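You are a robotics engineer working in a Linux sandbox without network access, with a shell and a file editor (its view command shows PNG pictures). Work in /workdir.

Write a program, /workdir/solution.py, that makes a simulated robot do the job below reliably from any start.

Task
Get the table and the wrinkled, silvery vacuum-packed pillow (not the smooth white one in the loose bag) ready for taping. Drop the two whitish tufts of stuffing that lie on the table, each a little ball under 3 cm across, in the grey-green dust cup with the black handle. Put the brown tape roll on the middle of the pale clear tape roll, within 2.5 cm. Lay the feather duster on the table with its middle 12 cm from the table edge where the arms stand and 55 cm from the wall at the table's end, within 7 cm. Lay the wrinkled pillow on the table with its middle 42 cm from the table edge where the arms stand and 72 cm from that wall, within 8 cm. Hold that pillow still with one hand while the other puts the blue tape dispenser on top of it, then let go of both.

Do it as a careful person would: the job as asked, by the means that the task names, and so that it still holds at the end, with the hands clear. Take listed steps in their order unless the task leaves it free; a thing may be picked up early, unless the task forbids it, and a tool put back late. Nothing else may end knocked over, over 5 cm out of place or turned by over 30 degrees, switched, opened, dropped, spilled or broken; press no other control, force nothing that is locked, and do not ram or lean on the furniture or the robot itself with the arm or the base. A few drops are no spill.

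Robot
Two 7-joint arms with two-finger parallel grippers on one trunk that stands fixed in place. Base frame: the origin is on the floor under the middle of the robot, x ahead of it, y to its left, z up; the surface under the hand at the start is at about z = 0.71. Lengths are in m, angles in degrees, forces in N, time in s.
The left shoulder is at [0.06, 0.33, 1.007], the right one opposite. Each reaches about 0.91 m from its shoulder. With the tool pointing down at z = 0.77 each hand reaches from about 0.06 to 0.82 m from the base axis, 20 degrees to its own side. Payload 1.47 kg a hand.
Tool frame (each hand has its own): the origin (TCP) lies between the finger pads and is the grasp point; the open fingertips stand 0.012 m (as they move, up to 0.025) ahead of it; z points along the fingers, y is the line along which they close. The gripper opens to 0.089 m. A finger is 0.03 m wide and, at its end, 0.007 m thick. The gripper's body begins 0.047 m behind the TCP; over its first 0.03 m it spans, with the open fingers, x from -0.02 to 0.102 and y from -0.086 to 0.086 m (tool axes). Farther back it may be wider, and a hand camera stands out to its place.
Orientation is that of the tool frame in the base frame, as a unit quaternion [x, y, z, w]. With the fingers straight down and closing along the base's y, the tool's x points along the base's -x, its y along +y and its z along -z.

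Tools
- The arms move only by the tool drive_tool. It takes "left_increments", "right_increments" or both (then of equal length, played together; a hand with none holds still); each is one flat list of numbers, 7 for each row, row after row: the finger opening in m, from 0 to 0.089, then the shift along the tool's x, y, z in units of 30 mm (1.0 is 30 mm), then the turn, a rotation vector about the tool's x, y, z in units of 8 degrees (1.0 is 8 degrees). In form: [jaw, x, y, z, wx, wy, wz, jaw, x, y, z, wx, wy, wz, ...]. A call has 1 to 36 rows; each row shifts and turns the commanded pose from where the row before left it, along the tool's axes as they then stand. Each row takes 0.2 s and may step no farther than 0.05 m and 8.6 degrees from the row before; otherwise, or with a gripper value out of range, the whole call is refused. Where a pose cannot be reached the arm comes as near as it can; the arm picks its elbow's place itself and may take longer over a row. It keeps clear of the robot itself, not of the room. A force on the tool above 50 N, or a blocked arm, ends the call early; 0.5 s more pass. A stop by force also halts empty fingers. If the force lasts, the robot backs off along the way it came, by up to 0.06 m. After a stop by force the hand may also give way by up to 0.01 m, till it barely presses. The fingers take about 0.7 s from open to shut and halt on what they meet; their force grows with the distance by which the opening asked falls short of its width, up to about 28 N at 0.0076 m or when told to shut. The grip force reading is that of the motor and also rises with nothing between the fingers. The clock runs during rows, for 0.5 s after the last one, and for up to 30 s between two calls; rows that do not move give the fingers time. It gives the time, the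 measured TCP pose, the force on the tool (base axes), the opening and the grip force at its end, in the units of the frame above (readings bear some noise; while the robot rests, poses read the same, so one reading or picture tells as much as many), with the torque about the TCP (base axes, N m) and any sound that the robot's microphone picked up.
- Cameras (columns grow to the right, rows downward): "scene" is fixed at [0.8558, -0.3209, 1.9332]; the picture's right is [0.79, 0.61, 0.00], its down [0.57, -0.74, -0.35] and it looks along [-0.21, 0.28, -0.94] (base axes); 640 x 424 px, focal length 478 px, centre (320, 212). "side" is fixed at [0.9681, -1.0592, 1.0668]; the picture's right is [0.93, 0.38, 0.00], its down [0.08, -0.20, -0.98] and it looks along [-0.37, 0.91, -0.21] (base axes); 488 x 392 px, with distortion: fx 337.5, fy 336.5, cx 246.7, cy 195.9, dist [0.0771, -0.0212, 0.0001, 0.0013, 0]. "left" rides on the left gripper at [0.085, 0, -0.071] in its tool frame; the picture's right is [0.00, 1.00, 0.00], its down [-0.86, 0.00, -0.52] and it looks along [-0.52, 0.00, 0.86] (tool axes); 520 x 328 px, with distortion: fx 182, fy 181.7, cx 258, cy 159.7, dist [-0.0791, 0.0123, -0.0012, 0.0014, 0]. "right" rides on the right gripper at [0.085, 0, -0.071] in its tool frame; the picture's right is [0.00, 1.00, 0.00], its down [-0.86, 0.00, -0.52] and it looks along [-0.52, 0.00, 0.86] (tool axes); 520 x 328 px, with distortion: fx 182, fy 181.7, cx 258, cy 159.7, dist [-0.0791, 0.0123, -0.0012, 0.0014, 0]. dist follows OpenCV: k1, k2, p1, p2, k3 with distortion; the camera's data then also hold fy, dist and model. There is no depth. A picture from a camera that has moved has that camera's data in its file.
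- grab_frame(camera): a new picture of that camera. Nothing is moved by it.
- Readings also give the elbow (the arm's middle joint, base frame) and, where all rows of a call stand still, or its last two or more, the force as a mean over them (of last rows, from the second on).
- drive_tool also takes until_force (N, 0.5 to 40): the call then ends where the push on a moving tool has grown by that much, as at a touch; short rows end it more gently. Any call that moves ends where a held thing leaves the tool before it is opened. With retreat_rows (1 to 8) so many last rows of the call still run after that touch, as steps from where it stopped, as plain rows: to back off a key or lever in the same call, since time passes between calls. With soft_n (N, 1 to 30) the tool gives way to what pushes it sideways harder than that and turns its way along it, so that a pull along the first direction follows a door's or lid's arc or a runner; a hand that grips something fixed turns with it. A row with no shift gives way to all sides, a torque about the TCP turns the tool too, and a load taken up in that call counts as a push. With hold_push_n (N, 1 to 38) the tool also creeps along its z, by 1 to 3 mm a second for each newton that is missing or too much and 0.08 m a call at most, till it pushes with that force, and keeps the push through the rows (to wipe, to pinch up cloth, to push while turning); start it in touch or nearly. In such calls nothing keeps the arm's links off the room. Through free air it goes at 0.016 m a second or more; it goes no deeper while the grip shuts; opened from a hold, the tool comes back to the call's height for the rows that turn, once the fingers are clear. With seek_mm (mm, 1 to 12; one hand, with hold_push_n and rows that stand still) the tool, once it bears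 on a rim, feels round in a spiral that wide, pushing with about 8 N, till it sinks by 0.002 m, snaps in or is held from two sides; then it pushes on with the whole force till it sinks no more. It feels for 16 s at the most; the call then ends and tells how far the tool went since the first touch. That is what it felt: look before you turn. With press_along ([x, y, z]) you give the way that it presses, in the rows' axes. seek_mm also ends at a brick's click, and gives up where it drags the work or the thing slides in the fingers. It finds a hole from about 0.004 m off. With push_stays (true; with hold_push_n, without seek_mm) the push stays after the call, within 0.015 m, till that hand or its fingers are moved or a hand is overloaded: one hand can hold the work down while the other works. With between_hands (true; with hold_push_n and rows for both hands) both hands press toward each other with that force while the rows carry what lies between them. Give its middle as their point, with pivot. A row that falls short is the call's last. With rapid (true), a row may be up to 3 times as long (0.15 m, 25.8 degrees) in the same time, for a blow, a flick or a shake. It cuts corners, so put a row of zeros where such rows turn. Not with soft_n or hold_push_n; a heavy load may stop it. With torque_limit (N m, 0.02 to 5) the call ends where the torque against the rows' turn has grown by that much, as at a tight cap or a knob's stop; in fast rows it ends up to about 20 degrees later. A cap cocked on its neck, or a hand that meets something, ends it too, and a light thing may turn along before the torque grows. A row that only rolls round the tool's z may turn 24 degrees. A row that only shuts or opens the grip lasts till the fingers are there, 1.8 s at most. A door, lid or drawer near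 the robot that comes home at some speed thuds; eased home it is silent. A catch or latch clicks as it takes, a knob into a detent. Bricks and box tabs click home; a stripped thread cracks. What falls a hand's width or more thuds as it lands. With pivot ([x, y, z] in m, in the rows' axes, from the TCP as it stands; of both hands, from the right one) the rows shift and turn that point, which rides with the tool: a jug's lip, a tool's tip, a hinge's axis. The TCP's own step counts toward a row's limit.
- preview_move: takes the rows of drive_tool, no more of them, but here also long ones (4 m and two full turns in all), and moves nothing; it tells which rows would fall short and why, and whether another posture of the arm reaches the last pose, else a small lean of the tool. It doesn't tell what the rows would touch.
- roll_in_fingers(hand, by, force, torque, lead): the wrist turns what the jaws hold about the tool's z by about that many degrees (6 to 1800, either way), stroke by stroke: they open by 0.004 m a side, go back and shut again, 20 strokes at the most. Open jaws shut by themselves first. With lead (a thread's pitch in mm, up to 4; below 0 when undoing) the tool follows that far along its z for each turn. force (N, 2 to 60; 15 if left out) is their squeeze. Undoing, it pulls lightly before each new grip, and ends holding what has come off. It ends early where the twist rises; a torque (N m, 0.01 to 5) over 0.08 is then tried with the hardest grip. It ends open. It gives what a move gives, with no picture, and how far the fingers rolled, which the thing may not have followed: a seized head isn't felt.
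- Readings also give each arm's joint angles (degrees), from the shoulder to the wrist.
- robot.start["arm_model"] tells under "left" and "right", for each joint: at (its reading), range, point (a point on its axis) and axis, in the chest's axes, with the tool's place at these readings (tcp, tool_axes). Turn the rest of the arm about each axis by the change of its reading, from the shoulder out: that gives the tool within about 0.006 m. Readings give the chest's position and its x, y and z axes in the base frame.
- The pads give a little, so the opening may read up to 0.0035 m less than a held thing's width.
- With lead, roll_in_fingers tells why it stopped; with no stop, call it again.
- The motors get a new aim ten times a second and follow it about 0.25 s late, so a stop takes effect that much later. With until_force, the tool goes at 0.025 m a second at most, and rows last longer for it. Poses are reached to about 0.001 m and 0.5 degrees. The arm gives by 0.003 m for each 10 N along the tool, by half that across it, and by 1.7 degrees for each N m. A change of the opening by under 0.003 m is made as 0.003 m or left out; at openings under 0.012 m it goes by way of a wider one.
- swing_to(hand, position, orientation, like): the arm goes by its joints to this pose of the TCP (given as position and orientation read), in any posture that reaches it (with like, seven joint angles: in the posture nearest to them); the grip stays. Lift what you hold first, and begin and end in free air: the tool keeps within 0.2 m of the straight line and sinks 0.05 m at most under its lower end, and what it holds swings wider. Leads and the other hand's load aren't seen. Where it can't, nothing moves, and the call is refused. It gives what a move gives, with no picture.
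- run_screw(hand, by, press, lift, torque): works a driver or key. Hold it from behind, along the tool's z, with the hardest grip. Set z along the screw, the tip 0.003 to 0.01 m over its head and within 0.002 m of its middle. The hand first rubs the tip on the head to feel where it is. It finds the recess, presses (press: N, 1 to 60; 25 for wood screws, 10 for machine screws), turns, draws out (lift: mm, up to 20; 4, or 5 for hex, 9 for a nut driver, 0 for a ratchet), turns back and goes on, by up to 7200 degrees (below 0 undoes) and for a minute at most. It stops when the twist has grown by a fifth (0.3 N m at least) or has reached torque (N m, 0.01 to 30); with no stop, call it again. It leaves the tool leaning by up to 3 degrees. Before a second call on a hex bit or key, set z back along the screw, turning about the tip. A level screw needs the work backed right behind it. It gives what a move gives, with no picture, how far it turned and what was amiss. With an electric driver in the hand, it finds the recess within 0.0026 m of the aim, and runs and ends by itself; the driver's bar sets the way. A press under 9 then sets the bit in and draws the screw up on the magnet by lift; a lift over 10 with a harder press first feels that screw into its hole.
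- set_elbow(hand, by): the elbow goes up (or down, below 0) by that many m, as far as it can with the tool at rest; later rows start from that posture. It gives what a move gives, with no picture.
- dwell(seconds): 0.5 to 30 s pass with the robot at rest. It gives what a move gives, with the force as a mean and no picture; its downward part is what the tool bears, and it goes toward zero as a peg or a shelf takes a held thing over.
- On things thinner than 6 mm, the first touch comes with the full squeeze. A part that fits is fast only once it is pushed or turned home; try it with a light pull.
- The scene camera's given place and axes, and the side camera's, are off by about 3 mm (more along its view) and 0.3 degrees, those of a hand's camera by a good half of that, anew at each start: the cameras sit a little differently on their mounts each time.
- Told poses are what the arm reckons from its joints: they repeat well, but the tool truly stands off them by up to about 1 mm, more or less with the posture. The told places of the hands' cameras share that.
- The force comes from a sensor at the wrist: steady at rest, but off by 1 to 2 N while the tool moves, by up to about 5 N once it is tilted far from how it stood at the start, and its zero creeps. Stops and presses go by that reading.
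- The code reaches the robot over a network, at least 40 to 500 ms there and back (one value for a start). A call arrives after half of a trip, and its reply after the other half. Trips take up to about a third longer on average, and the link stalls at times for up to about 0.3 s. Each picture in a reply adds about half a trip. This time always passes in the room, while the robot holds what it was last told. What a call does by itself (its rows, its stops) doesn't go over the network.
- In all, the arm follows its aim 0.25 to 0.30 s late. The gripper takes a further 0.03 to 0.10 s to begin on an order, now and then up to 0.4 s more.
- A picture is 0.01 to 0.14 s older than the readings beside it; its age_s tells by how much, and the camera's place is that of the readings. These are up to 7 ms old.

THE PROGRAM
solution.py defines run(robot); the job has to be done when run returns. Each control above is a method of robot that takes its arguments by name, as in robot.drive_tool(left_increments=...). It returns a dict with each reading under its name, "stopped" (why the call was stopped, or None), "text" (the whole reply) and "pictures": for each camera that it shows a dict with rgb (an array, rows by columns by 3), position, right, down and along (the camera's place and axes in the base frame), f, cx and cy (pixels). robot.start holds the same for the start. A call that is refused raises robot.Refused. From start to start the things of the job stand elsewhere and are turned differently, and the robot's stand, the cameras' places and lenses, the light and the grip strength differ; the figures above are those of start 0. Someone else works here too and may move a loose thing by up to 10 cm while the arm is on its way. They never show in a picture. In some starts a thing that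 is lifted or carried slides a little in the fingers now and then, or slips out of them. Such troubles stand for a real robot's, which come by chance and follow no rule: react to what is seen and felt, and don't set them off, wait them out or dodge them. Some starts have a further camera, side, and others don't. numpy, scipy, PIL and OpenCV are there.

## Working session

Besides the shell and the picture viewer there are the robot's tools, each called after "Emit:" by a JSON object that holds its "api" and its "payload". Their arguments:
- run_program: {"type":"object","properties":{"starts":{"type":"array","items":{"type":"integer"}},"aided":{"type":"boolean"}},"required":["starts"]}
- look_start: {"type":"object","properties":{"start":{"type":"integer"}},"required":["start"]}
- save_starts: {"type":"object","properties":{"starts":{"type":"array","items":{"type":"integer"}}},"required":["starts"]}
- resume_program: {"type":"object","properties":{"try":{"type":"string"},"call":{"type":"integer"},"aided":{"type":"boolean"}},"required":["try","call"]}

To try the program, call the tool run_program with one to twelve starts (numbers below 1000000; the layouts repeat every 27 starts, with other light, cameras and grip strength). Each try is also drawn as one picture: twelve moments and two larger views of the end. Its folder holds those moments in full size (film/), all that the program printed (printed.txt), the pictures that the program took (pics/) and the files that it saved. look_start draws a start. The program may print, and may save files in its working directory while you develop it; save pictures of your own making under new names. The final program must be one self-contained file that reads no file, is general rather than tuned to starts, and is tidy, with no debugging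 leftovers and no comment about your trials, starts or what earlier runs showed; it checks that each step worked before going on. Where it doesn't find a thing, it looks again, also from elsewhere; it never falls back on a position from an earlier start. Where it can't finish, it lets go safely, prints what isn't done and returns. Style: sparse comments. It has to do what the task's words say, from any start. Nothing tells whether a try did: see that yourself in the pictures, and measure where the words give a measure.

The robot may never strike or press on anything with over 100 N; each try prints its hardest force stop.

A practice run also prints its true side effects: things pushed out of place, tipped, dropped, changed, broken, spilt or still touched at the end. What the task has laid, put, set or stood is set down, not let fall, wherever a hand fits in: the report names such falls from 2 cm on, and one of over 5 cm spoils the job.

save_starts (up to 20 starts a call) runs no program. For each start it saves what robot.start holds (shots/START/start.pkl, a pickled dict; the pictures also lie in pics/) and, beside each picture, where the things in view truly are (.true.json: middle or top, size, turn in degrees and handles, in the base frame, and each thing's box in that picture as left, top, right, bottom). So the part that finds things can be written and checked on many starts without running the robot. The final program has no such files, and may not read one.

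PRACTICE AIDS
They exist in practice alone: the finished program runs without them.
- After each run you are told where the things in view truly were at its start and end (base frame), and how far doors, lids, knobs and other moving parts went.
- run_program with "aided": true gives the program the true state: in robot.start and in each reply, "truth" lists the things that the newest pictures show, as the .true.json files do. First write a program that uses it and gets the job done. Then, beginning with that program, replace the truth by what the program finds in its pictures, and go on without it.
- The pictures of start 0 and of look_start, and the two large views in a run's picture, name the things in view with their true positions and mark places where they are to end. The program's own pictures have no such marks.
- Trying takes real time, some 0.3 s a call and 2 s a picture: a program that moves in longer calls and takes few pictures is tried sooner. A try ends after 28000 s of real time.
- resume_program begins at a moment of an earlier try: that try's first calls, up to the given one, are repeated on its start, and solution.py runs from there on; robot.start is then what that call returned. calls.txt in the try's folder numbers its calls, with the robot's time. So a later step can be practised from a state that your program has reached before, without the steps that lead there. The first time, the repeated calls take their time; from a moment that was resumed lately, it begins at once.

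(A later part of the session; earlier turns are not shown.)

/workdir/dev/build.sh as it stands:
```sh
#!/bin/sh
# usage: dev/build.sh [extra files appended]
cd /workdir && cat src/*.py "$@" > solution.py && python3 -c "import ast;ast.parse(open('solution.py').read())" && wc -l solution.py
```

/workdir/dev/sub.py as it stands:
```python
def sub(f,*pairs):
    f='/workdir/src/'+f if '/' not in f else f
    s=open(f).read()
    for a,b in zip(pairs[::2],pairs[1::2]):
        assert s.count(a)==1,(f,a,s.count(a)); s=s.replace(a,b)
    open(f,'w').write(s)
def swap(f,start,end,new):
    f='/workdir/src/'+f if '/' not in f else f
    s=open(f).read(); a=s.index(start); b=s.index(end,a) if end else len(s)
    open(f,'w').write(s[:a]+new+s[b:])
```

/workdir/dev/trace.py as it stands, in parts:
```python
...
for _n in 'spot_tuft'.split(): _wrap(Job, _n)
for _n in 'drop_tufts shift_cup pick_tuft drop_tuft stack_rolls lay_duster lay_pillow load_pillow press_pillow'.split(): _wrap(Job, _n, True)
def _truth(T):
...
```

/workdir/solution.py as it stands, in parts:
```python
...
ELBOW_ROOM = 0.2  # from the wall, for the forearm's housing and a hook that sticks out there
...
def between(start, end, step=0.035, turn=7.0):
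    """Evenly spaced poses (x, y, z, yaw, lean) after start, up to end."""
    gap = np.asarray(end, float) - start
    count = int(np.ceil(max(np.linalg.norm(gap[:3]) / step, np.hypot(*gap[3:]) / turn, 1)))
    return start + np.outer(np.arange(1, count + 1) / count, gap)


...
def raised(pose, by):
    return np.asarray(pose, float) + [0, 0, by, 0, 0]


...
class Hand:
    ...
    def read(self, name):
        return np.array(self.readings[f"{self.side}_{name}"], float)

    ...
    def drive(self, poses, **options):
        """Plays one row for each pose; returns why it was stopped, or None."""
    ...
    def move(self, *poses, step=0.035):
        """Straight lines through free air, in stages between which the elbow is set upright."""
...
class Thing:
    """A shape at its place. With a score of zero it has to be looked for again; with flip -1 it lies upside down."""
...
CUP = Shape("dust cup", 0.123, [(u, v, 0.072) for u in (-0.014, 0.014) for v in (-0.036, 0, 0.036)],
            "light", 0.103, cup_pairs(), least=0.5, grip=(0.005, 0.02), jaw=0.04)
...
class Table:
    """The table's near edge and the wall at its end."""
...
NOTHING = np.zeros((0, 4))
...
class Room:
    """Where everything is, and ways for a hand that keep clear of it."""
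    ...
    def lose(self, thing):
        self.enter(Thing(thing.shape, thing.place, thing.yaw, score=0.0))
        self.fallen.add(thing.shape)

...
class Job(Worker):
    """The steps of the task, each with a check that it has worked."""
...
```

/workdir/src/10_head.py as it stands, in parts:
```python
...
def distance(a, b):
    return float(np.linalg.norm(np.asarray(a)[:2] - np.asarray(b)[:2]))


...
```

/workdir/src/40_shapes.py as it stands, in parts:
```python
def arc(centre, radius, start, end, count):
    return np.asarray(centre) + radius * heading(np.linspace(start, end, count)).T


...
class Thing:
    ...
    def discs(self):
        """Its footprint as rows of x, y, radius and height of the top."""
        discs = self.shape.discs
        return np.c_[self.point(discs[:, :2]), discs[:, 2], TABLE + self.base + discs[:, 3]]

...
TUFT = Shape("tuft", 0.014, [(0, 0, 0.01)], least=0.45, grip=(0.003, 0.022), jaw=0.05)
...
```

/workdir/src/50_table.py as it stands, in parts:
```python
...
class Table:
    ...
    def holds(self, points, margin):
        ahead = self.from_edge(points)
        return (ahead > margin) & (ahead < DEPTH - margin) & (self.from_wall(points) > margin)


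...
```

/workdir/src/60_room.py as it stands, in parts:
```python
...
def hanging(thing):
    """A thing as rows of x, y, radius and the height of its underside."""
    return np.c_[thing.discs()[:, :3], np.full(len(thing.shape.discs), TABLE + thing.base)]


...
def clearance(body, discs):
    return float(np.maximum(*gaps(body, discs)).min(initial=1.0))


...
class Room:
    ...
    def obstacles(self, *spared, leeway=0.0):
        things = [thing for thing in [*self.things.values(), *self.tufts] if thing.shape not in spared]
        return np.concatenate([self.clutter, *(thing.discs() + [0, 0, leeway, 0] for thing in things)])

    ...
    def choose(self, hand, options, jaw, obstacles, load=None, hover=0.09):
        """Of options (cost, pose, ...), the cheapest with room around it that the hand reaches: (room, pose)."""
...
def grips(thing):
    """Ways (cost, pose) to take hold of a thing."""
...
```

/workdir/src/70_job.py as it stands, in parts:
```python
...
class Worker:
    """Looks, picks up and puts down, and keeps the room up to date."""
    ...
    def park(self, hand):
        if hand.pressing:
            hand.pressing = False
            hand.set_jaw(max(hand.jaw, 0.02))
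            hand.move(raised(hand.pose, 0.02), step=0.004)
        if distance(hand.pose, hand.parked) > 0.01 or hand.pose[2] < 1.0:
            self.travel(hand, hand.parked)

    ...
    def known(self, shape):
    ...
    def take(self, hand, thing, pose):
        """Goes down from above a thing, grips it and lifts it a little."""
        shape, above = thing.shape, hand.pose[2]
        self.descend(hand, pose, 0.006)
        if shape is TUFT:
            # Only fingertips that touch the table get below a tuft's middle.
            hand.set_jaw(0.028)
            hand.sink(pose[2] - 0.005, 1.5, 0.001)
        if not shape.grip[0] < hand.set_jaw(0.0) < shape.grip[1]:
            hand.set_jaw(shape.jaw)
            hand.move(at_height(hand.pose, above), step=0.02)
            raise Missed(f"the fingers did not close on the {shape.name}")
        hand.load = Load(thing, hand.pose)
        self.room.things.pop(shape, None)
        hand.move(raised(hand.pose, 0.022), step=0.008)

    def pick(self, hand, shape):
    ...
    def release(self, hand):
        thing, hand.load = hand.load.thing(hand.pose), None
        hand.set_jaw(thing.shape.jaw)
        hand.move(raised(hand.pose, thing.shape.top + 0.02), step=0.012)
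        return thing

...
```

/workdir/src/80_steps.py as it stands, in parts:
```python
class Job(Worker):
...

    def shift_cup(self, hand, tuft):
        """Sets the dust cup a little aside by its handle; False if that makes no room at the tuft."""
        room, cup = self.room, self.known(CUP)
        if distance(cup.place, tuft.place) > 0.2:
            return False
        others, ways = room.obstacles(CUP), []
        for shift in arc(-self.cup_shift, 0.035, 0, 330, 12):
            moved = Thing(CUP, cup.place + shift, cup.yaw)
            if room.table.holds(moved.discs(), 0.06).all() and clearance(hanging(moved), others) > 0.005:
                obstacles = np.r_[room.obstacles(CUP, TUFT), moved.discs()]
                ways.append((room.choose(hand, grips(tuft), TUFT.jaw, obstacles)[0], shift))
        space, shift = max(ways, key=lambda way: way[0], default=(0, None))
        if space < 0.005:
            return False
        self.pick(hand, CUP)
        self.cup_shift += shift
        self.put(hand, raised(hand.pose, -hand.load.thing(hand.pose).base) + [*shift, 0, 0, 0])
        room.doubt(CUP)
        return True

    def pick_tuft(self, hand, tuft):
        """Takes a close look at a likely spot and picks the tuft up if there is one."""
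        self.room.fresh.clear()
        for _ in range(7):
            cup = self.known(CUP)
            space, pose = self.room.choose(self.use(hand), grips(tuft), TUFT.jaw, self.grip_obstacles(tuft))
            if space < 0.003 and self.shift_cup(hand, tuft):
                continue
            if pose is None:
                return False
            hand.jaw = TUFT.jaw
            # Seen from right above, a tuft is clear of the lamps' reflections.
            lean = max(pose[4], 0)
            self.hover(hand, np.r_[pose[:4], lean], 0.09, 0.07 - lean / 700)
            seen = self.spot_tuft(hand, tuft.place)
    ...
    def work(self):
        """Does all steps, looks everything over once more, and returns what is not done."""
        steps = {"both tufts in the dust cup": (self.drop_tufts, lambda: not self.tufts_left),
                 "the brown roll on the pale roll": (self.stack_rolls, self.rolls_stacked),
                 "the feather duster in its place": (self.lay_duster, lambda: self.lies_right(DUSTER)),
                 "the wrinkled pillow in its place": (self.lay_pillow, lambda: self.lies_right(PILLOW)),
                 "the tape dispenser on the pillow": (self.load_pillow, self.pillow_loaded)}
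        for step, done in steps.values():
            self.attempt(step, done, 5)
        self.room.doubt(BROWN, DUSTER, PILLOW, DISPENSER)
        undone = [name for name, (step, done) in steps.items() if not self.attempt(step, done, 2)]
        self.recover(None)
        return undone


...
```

Emit:
{"api": "resume_program", "payload": {"try": "036_start68", "call": 277, "aided": true}}

```text
start 68: the program crashed; ended at 414 s after 7 calls; force stops 1, the hardest at 50 N; side effects: none; picture: runs/038_start68/film.png
truly, at the start (base frame, m): stuffing tuft middle [0.403, -0.047, 0.715], turned 96.0 degrees; dust cup middle [0.412, -0.313, 0.771], turned -6.0 degrees; stuffing tuft middle [0.539, -0.299, 0.715], turned 73.0 degrees; packing tape roll middle [0.455, 0.532, 0.734], turned 102.0 degrees; packing tape roll middle [0.268, 0.504, 0.734], turned -84.0 degrees; feather duster middle [0.93, 0.486, 0.727], turned -170.0 degrees; packing table back strip top [0.315, -0.15, 0.71], turned 90.0 degrees; vacuum-packed pillow middle [0.82, 0.041, 0.74]; packing table middle [0.64, -0.107, 0.355], turned 90.0 degrees; tape dispenser middle [0.564, 0.387, 0.74], turned -75.0 degrees; packing tape roll middle [0.533, 0.377, 0.74], turned to 0.0 degrees (shut 0.0, open 360.0); tape brake middle [0.519, 0.414, 0.74], turned to -0.0 degrees (shut 0.0, open 2.0); shipping label middle [0.5, 0.24, 0.71], turned -98.0 degrees
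truly, at the end (base frame, m): stuffing tuft middle [0.465, -0.35, 0.719], turned 17.0 degrees; dust cup middle [0.444, -0.278, 0.771], turned -3.0 degrees; packing tape roll middle [0.455, 0.532, 0.734], turned 102.0 degrees; packing tape roll middle [0.268, 0.504, 0.734], turned -84.0 degrees; feather duster middle [0.93, 0.486, 0.727], turned -170.0 degrees; packing table back strip top [0.315, -0.15, 0.71], turned 90.0 degrees; vacuum-packed pillow middle [0.82, 0.041, 0.74]; packing table middle [0.64, -0.107, 0.355], turned 90.0 degrees; tape dispenser middle [0.564, 0.387, 0.74], turned -75.0 degrees; packing tape roll middle [0.533, 0.377, 0.74], turned to 0.0 degrees (shut 0.0, open 360.0); tape brake middle [0.519, 0.414, 0.74], turned to -0.0 degrees (shut 0.0, open 2.0); shipping label middle [0.5, 0.24, 0.71], turned -98.0 degrees
truly, parts that move: packing tape roll turns from 0 (shut) to 360 (open) degrees: 0 at the start, 0 to 0 on the way, 0 at the end; tape brake turns from 0 (shut) to 2 (open) degrees: -0 at the start, -0 to -0 on the way, -0 at the end
Traceback (most recent call last):
  File "solution.py", line 1651, in run
    job.put(h, raised(h.pose, -h.load.thing(h.pose).base) + [.03, -.0175, 0, 0, 0])
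    ~~~~~~~^^^^^^^^^^^^^^^^^^^^^^^^^^^^^^^^^^^^^^^^^^^^^^^^^^^^^^^^^^^^^^^^^^^^^^^^
  File "solution.py", line 1259, in put
    self.descend(hand, raised(pose, 0.02), 0.008)
    ~~~~~~~~~~~~^^^^^^^^^^^^^^^^^^^^^^^^^^^^^^^^^
  File "solution.py", line 1212, in descend
    hand.move(at_height(pose, above), step=0.02)
    ~~~~~~~~~^^^^^^^^^^^^^^^^^^^^^^^^^^^^^^^^^^^
  File "solution.py", line 318, in move
    stopped = self.drive(stage[1:])
  File "solution.py", line 268, in drive
    stopped = self.note(self.robot.drive_tool(**{f"{self.side}_increments": list(map(float, rows))}, **options))
  File "solution.py", line 256, in note
    raise Slipped(thing)
<run_path>.Slipped: the dust cup slipped out of the fingers
```

```bash
cd /workdir && tail -8 runs/038_start68/calls.txt; ls runs/038_start68/film runs/038_start68/pics; python3 - <<'E'
from PIL import Image
a=Image.open('runs/038_start68/film.png'); print(a.size); a.crop((0,400,1280,a.size[1])).save('view/a.png')
E
```

```text
277 401.2 s grab_frame
278 404.5 s drive_tool
279 404.6 s grab_frame
280 405.6 s drive_tool
281 409.5 s drive_tool
282 411.3 s drive_tool
283 412.5 s drive_tool
284 413.9 s drive_tool
runs/038_start68/film:
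00_380s.png
01_380s.png
02_380s.png
03_401s.png
04_401s.png
05_401s.png
06_401s.png
07_401s.png
08_401s.png
09_414s.png
10_414s.png
11_414s.png

runs/038_start68/pics:
321_right.json
321_right.png
323_right.json
323_right.png
(1280, 1000)
```

View /workdir/view/a.png

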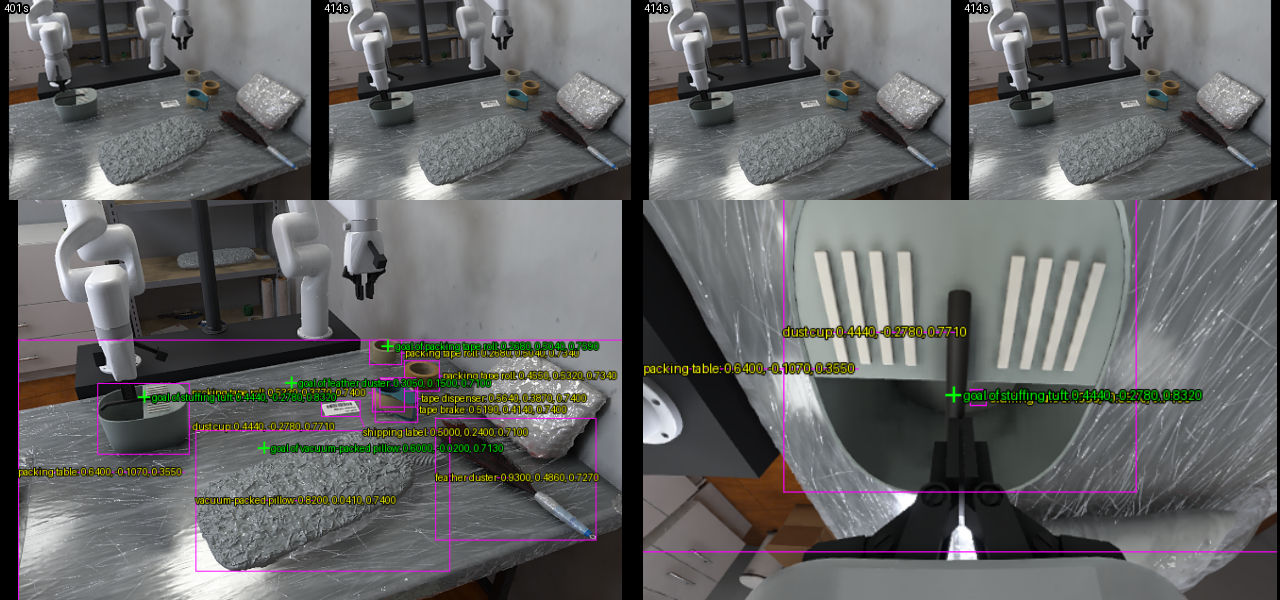

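```bash
cd /workdir && python3 - <<'E'
exec(open('dev/sub.py').read())
sub('70_job.py','''        hand.move(raised(hand.pose, 0.022), step=0.008)
''','''        if shape is not CUP:
            hand.move(raised(hand.pose, 0.022), step=0.008)
''','''        """Goes down from above a thing, grips it and lifts it a little."""''','''        """Goes down from above a thing, grips it and, except for the cup, lifts it a little."""''')
E
cat src/*.py > solution.py; cat >> solution.py <<'E'

def run(robot):
    job = Job(robot); h = job.right
    tb = Table.__new__(Table); tb.outward, tb.edge, tb.wallward, tb.wall = np.array([1., 0]), .182, np.array([0, 1.]), .7
    job.room = Room(tb, NOTHING, {CUP: Thing(CUP, (.412, -.254), -4)})
    h.table = job.left.table = tb
    job.pick(h, CUP)
    print(h.read('force'), h.width)
    print(h.drive(between(h.pose, h.pose + [.031, -.009, 0, 0, 0], 0.004), until_force=8), h.read('force'), h.width)
    job.room.lose(job.release(h))
    job.park(h)
E
```

```text
(no output)
```

Emit:
{"api": "resume_program", "payload": {"try": "036_start68", "call": 277, "aided": true}}

```text
start 68: the program ran to its end; ended at 422 s after 9 calls; force stops 0; side effects: none; picture: runs/039_start68/film.png
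truly, at the start (base frame, m): stuffing tuft middle [0.403, -0.047, 0.715], turned 96.0 degrees; dust cup middle [0.412, -0.313, 0.771], turned -6.0 degrees; stuffing tuft middle [0.539, -0.299, 0.715], turned 73.0 degrees; packing tape roll middle [0.455, 0.532, 0.734], turned 102.0 degrees; packing tape roll middle [0.268, 0.504, 0.734], turned -84.0 degrees; feather duster middle [0.93, 0.486, 0.727], turned -170.0 degrees; packing table back strip top [0.315, -0.15, 0.71], turned 90.0 degrees; vacuum-packed pillow middle [0.82, 0.041, 0.74]; packing table middle [0.64, -0.107, 0.355], turned 90.0 degrees; tape dispenser middle [0.564, 0.387, 0.74], turned -75.0 degrees; packing tape roll middle [0.533, 0.377, 0.74], turned to 0.0 degrees (shut 0.0, open 360.0); tape brake middle [0.519, 0.414, 0.74], turned to -0.0 degrees (shut 0.0, open 2.0); shipping label middle [0.5, 0.24, 0.71], turned -98.0 degrees
truly, at the end (base frame, m): stuffing tuft middle [0.472, -0.322, 0.719], turned 34.0 degrees; dust cup middle [0.448, -0.263, 0.771], turned -1.0 degrees; stuffing tuft middle [0.506, -0.295, 0.719], turned -87.0 degrees; packing tape roll middle [0.455, 0.532, 0.734], turned 102.0 degrees; packing tape roll middle [0.268, 0.504, 0.734], turned -84.0 degrees; feather duster middle [0.93, 0.486, 0.727], turned -170.0 degrees; packing table back strip top [0.315, -0.15, 0.71], turned 90.0 degrees; vacuum-packed pillow middle [0.82, 0.041, 0.74]; packing table middle [0.64, -0.107, 0.355], turned 90.0 degrees; tape dispenser middle [0.564, 0.387, 0.74], turned -75.0 degrees; packing tape roll middle [0.533, 0.377, 0.74], turned to 0.0 degrees (shut 0.0, open 360.0); tape brake middle [0.519, 0.414, 0.74], turned to -0.0 degrees (shut 0.0, open 2.0); shipping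 label middle [0.5, 0.24, 0.71], turned -98.0 degrees
truly, parts that move: packing tape roll turns from 0 (shut) to 360 (open) degrees: 0 at the start, 0 to 0 on the way, 0 at the end; tape brake turns from 0 (shut) to 2 (open) degrees: -0 at the start, -0 to -0 on the way, -0 at the end
[-0.3 -0.1  0.1] 0.0109
None [ 0.3  0.  -0.2] 0.0109
```

```bash
cd /workdir
python3 - <<'E'
exec(open('dev/sub.py').read())
swap('80_steps.py','    def shift_cup(','    def pick_tuft(','''    def slide_cup(self, shift):
        hand = self.right
        self.pick(hand, CUP)
        start = hand.pose
        hand.drive(between(start, start + [*shift, 0, 0, 0], 0.004), until_force=8)
        self.cup_shift += (hand.pose - start)[:2]
        self.room.lose(self.release(hand))

    def uncrowd(self, hand, tuft):
        """Slides the dust cup aside by its handle; False if that makes no room at the tuft."""
        room, cup = self.room, self.known(CUP)
        others = room.obstacles(CUP, TUFT)
        for radius in (0.035, 0.06) if distance(cup.place, tuft.place) < 0.2 else ():
            ways = []
            for shift in arc((0, 0), radius, 0, 330, 12):
                moved = Thing(CUP, cup.place + shift, cup.yaw)
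                free = clearance(hanging(moved), np.r_[room.obstacles(CUP), tuft.discs()]) > 0.005
                if free and room.table.holds(moved.discs(), 0.07).all():
                    ways.append((room.choose(hand, grips(tuft), TUFT.jaw, np.r_[others, moved.discs()])[0], shift))
            space, shift = max(ways, key=lambda way: way[0], default=(0, None))
            if space > 0.008:
                self.slide_cup(shift)
                return True
        return False

''')
sub('80_steps.py','self.shift_cup(hand, tuft)','self.uncrowd(hand, tuft)',
'''                 "the brown roll on the pale roll"''','''                 "the dust cup back in its place": (lambda: self.slide_cup(-self.cup_shift),
                                                    lambda: np.hypot(*self.cup_shift) < 0.008),
                 "the brown roll on the pale roll"''')
sub('dev/trace.py',"drop_tufts shift_cup","drop_tufts slide_cup")
E
dev/build.sh dev/trace.py
```

```text
1731 solution.py
```

Emit:
{"api": "run_program", "payload": {"starts": [68], "aided": true}}

```text
start 68: the program ran to its end; ended at 460 s after 297 calls; force stops 0; side effects: none; picture: runs/040_start68/film.png
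truly, at the start (base frame, m): stuffing tuft middle [0.403, -0.047, 0.715], turned 96.0 degrees; dust cup middle [0.412, -0.313, 0.771], turned -6.0 degrees; stuffing tuft middle [0.539, -0.299, 0.715], turned 73.0 degrees; packing tape roll middle [0.455, 0.532, 0.734], turned 102.0 degrees; packing tape roll middle [0.268, 0.504, 0.734], turned -84.0 degrees; feather duster middle [0.93, 0.486, 0.727], turned -170.0 degrees; packing table back strip top [0.315, -0.15, 0.71], turned 90.0 degrees; vacuum-packed pillow middle [0.82, 0.041, 0.74]; packing table middle [0.64, -0.107, 0.355], turned 90.0 degrees; tape dispenser middle [0.564, 0.387, 0.74], turned -75.0 degrees; packing tape roll middle [0.533, 0.377, 0.74], turned to 0.0 degrees (shut 0.0, open 360.0); tape brake middle [0.519, 0.414, 0.74], turned to -0.0 degrees (shut 0.0, open 2.0); shipping label middle [0.5, 0.24, 0.71], turned -98.0 degrees
truly, at the end (base frame, m): stuffing tuft middle [0.457, -0.333, 0.719], turned -116.0 degrees; dust cup middle [0.412, -0.313, 0.771], turned -6.0 degrees; stuffing tuft middle [0.462, -0.364, 0.721], turned 19.0 degrees; packing tape roll middle [0.268, 0.504, 0.782], turned 105.0 degrees; packing tape roll middle [0.268, 0.504, 0.734], turned -84.0 degrees; feather duster middle [0.304, 0.135, 0.727], turned 83.0 degrees; packing table back strip top [0.315, -0.15, 0.71], turned 90.0 degrees; vacuum-packed pillow middle [0.605, -0.023, 0.74]; packing table middle [0.64, -0.107, 0.355], turned 90.0 degrees; tape dispenser middle [0.604, 0.007, 0.802], turned -160.0 degrees; shipping label middle [0.5, 0.24, 0.71], turned -98.0 degrees; packing tape roll middle [0.591, 0.037, 0.803], turned to 12.1 degrees (shut 0.0, open 360.0); tape brake middle [0.627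, 0.054, 0.803], turned to -0.0 degrees (shut 0.0, open 2.0)
truly, parts that move: packing tape roll turns from 0 (shut) to 360 (open) degrees: 0 at the start, 0 to 0 on the way, 0 at the end; tape brake turns from 0 (shut) to 2 (open) degrees: -0 at the start, -0 to -0 on the way, -0 at the end; packing tape roll turns from 0 (shut) to 360 (open) degrees: 2.2 at the start, 2.2 to 2.2 on the way, 2.2 at the end; packing tape roll turns from 0 (shut) to 360 (open) degrees: 2.2 at the start, 2.2 to 2.2 on the way, 2.2 at the end; packing tape roll turns from 0 (shut) to 360 (open) degrees: 2.2 at the start, 2.2 to 2.2 on the way, 2.2 at the end; packing tape roll turns from 0 (shut) to 360 (open) degrees: 12.4 at the start, 12.4 to 12.4 on the way, 12.4 at the end; packing tape roll turns from 0 (shut) to 360 (open) degrees: 12.3 at the start, 12.3 to 12.3 on the way, 12.3 at the end; packing tape roll turns from 0 (shut) to 360 (open) degrees: 12.3 at the start, 12.3 to 12.3 on the way, 12.3 at the end
```

```bash
cd /workdir && cat > /tmp/stale.py <<'E'

_survey3 = Worker.survey
def _stale(self):
    _survey3(self)
    self.room.things[CUP] = Thing(CUP, (.412, -.313), -6, score=.75)
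    self.room.tufts = [Thing(TUFT, (.541, -.301), score=.7), Thing(TUFT, (.405, -.045), score=.6)]
Worker.survey = _stale
E
dev/build.sh dev/trace.py /tmp/stale.py
```

```text
1738 solution.py
```

Emit:
{"api": "resume_program", "payload": {"try": "031_start68", "call": 53, "aided": true}}

```text
start 68: the program ran to its end; ended at 594 s after 335 calls; force stops 0; side effects: none; picture: runs/041_start68/film.png
truly, at the start (base frame, m): stuffing tuft middle [0.403, -0.047, 0.715], turned 96.0 degrees; dust cup middle [0.412, -0.313, 0.771], turned -6.0 degrees; stuffing tuft middle [0.539, -0.299, 0.715], turned 73.0 degrees; packing tape roll middle [0.455, 0.532, 0.734], turned 102.0 degrees; packing tape roll middle [0.268, 0.504, 0.734], turned -84.0 degrees; feather duster middle [0.93, 0.486, 0.727], turned -170.0 degrees; packing table back strip top [0.315, -0.15, 0.71], turned 90.0 degrees; vacuum-packed pillow middle [0.82, 0.041, 0.74]; packing table middle [0.64, -0.107, 0.355], turned 90.0 degrees; tape dispenser middle [0.564, 0.387, 0.74], turned -75.0 degrees; packing tape roll middle [0.533, 0.377, 0.74], turned to 0.0 degrees (shut 0.0, open 360.0); tape brake middle [0.519, 0.414, 0.74], turned to -0.0 degrees (shut 0.0, open 2.0); shipping label middle [0.5, 0.24, 0.71], turned -98.0 degrees
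truly, at the end (base frame, m): stuffing tuft middle [0.474, -0.326, 0.719], turned 75.0 degrees; dust cup middle [0.444, -0.271, 0.771], turned -1.0 degrees; stuffing tuft middle [0.49, -0.316, 0.719], turned 86.0 degrees; packing tape roll middle [0.268, 0.505, 0.782], turned 104.0 degrees; packing tape roll middle [0.268, 0.504, 0.734], turned -84.0 degrees; feather duster middle [0.309, 0.132, 0.727], turned 80.0 degrees; packing table back strip top [0.315, -0.15, 0.71], turned 90.0 degrees; vacuum-packed pillow middle [0.646, -0.029, 0.74]; packing table middle [0.64, -0.107, 0.355], turned 90.0 degrees; tape dispenser middle [0.646, 0.004, 0.802], turned -151.0 degrees; shipping label middle [0.5, 0.24, 0.71], turned -98.0 degrees; tape brake middle [0.66, 0.054, 0.804], turned to -0.0 degrees (shut 0.0, open 2.0); packing tape roll middle [0.628, 0.031, 0.802], turned to 0.5 degrees (shut 0.0, open 360.0)
truly, parts that move: packing tape roll turns from 0 (shut) to 360 (open) degrees: 0 at the start, 0 to 0 on the way, 0 at the end; tape brake turns from 0 (shut) to 2 (open) degrees: -0 at the start, -0 to -0 on the way, -0 at the end; packing tape roll turns from 0 (shut) to 360 (open) degrees: 0.3 at the start, 0.3 to 0.3 on the way, 0.3 at the end; packing tape roll turns from 0 (shut) to 360 (open) degrees: 0.3 at the start, 0.3 to 0.3 on the way, 0.3 at the end; packing tape roll turns from 0 (shut) to 360 (open) degrees: 0.6 at the start, 0.5 to 0.6 on the way, 0.5 at the end; packing tape roll turns from 0 (shut) to 360 (open) degrees: 0.5 at the start, 0.5 to 0.5 on the way, 0.5 at the end; packing tape roll turns from 0 (shut) to 360 (open) degrees: 0.5 at the start, 0.5 to 0.5 on the way, 0.5 at the end; packing tape roll turns from 0 (shut) to 360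 (open) degrees: 0.5 at the start, 0.5 to 0.5 on the way, 0.5 at the end
```

```bash
cd /workdir && cat runs/041_start68/printed.txt; awk '/stack_rolls/{exit} {print}' runs/041_start68/log.txt | grep -v "set_jaw\|sink" | cut -c1-150
```

```text
  78.5 #4 > sweep 
 131.3 #48 sweep  -> .
 131.3 #48 survey <cup 0.440,-0.276 y-4 b0.000 s0.64 e7> <brown 0.459,0.527 y0 b0.000 s0.83 e6> <dispenser 0.565,0.388 y-71 b0.000 s0.91 e1> <pale 0.2
 131.3 #48 tufts (<tuft 0.406,-0.044 y0 b0.000 s0.70 e5> <tuft 0.543,-0.302 y0 b0.000 s0.39 e5> <tuft 0.445,-0.585 y0 b0.000 s0.37 e301> <tuft 0.490,-
 131.3 #48 > drop_tufts 
 131.3 #48  > pick_tuft R <tuft 0.541,-0.301 y0 b0.000 s0.70 e3>
 146.5 #51   spot_tuft R [0.541 -0.301] -> <tuft 0.540,-0.301 y0 b0.000 s0.94 e2>
 148.5 #53   check_around . R -> True
 148.5 #53   > slide_cup [-0.030 0.017]
 148.5 #53    > pick R dust cup
 153.7 #56     observe R dust cup -> <cup 0.442,-0.273 y-4 b0.000 s0.86 e5>
 153.7 #56     check_around . R -> False
 153.7 #56     > take R <cup 0.442,-0.273 y-4 b0.000 s0.86 e5> [0.440 -0.303 0.836 86 0.000]
 171.5 #67   locate dust cup -> <cup 0.412,-0.257 y-1 b0.000 s0.82 e4>
 175.4 #69   spot_tuft R [0.540 -0.301] -> <tuft 0.539,-0.300 y0 b0.000 s1.04 e1>
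 175.4 #69   check_around . R -> False
 175.4 #69   > take R <tuft 0.539,-0.300 y0 b0.000 s1.04 e1> [0.539 -0.300 0.737 -15 0.000]
 191.6 #76  pick_tuft  -> True
 191.6 #76  > drop_tuft R
 194.5 #78   observe R dust cup -> <cup 0.408,-0.256 y-1 b0.000 s0.89 e4> held <tuft 0.450,-0.305 y14 b0.170 s1.00 e1>
 201.4 #82    SOUND ['heard: thud']
 206.5 #85   observe R dust cup -> <cup 0.408,-0.256 y-1 b0.000 s0.87 e4>
 206.5 #85  > pick_tuft R <tuft 0.405,-0.045 y0 b0.000 s0.60 e3>
 209.2 #87   spot_tuft R [0.405 -0.045] -> <tuft 0.405,-0.045 y0 b0.000 s0.78 e3>
 209.2 #87   check_around . R -> False
 209.2 #87   > take R <tuft 0.405,-0.045 y0 b0.000 s0.78 e3> [0.405 -0.045 0.737 30 0.000]
 226.7 #95  pick_tuft  -> True
 226.7 #95  > drop_tuft R
 231.2 #97   observe R dust cup -> <cup 0.409,-0.255 y0 b0.000 s0.94 e3> held <tuft 0.447,-0.303 y-31 b0.171 s1.00 e3>
 243.2 #104   observe R dust cup -> <cup 0.408,-0.256 y-1 b0.000 s0.88 e4>
 243.2 #104 > slide_cup [0.030 -0.018]
 243.2 #104  > pick R dust cup
 246.9 #106   observe R dust cup -> <cup 0.415,-0.256 y-1 b0.000 s0.91 e4>
 246.9 #106   check_around . R -> False
 246.9 #106   > take R <cup 0.415,-0.256 y-1 b0.000 s0.91 e4> [0.414 -0.285 0.836 89 0.000]
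```

```bash
cd /workdir
dev/build.sh; awk 'length>120' solution.py | wc -l
(timeout 570 python3 dev/sim.py 27 41 > /tmp/a.txt 2>&1 &  timeout 570 python3 dev/sim.py 41 54 > /tmp/b.txt 2>&1; wait); cat /tmp/a.txt /tmp/b.txt | cut -c1-330
```

```text
1651 solution.py
0
hook 0.029 elbow 0.189 swings 28.0 looks 43.0 {'tuft': array([0.174, 0.174]), 'roll': array([0.08 , 0.091]), 'dispenser': array([0.121, 0.127]), 'duster': array([0.121, 0.148])}
44 w0.60  [] elbow 0.189 hook 0.008 ('load_pillow', array([  0.25,   0.2 ,   0.88,  25.91, -12.5 ]))  ['duster>[0.9  0.44]', 'cup>[ 0.33 -0.54]']
45 w0.60  [] elbow 0.192 hook 0.019 ('lay_pillow', array([ 0.36,  0.21,  1.  ,  4.46, 10.  ]))  ['tuft>[ 0.46 -0.37]', 'duster>[0.85 0.37]']
48 w0.65  [] elbow 0.200 hook 0.010 ('lay_duster', array([ 0.29,  0.21,  0.94, 27.49,  8.92]))  ['dispenser>[0.32 0.25]', 'cup>[ 0.43 -0.39]']
hook 0.008 elbow 0.189 swings 34.0 looks 41.0 {'tuft': array([0.174, 0.174]), 'roll': array([0.085, 0.091]), 'duster': array([0.121, 0.121]), 'dispenser': array([0.121, 0.124])}
```

```bash
cd /workdir && cp solution.py keep/v6_clean.py && grep -c "_log\|open(" solution.py
```

```text
0
```

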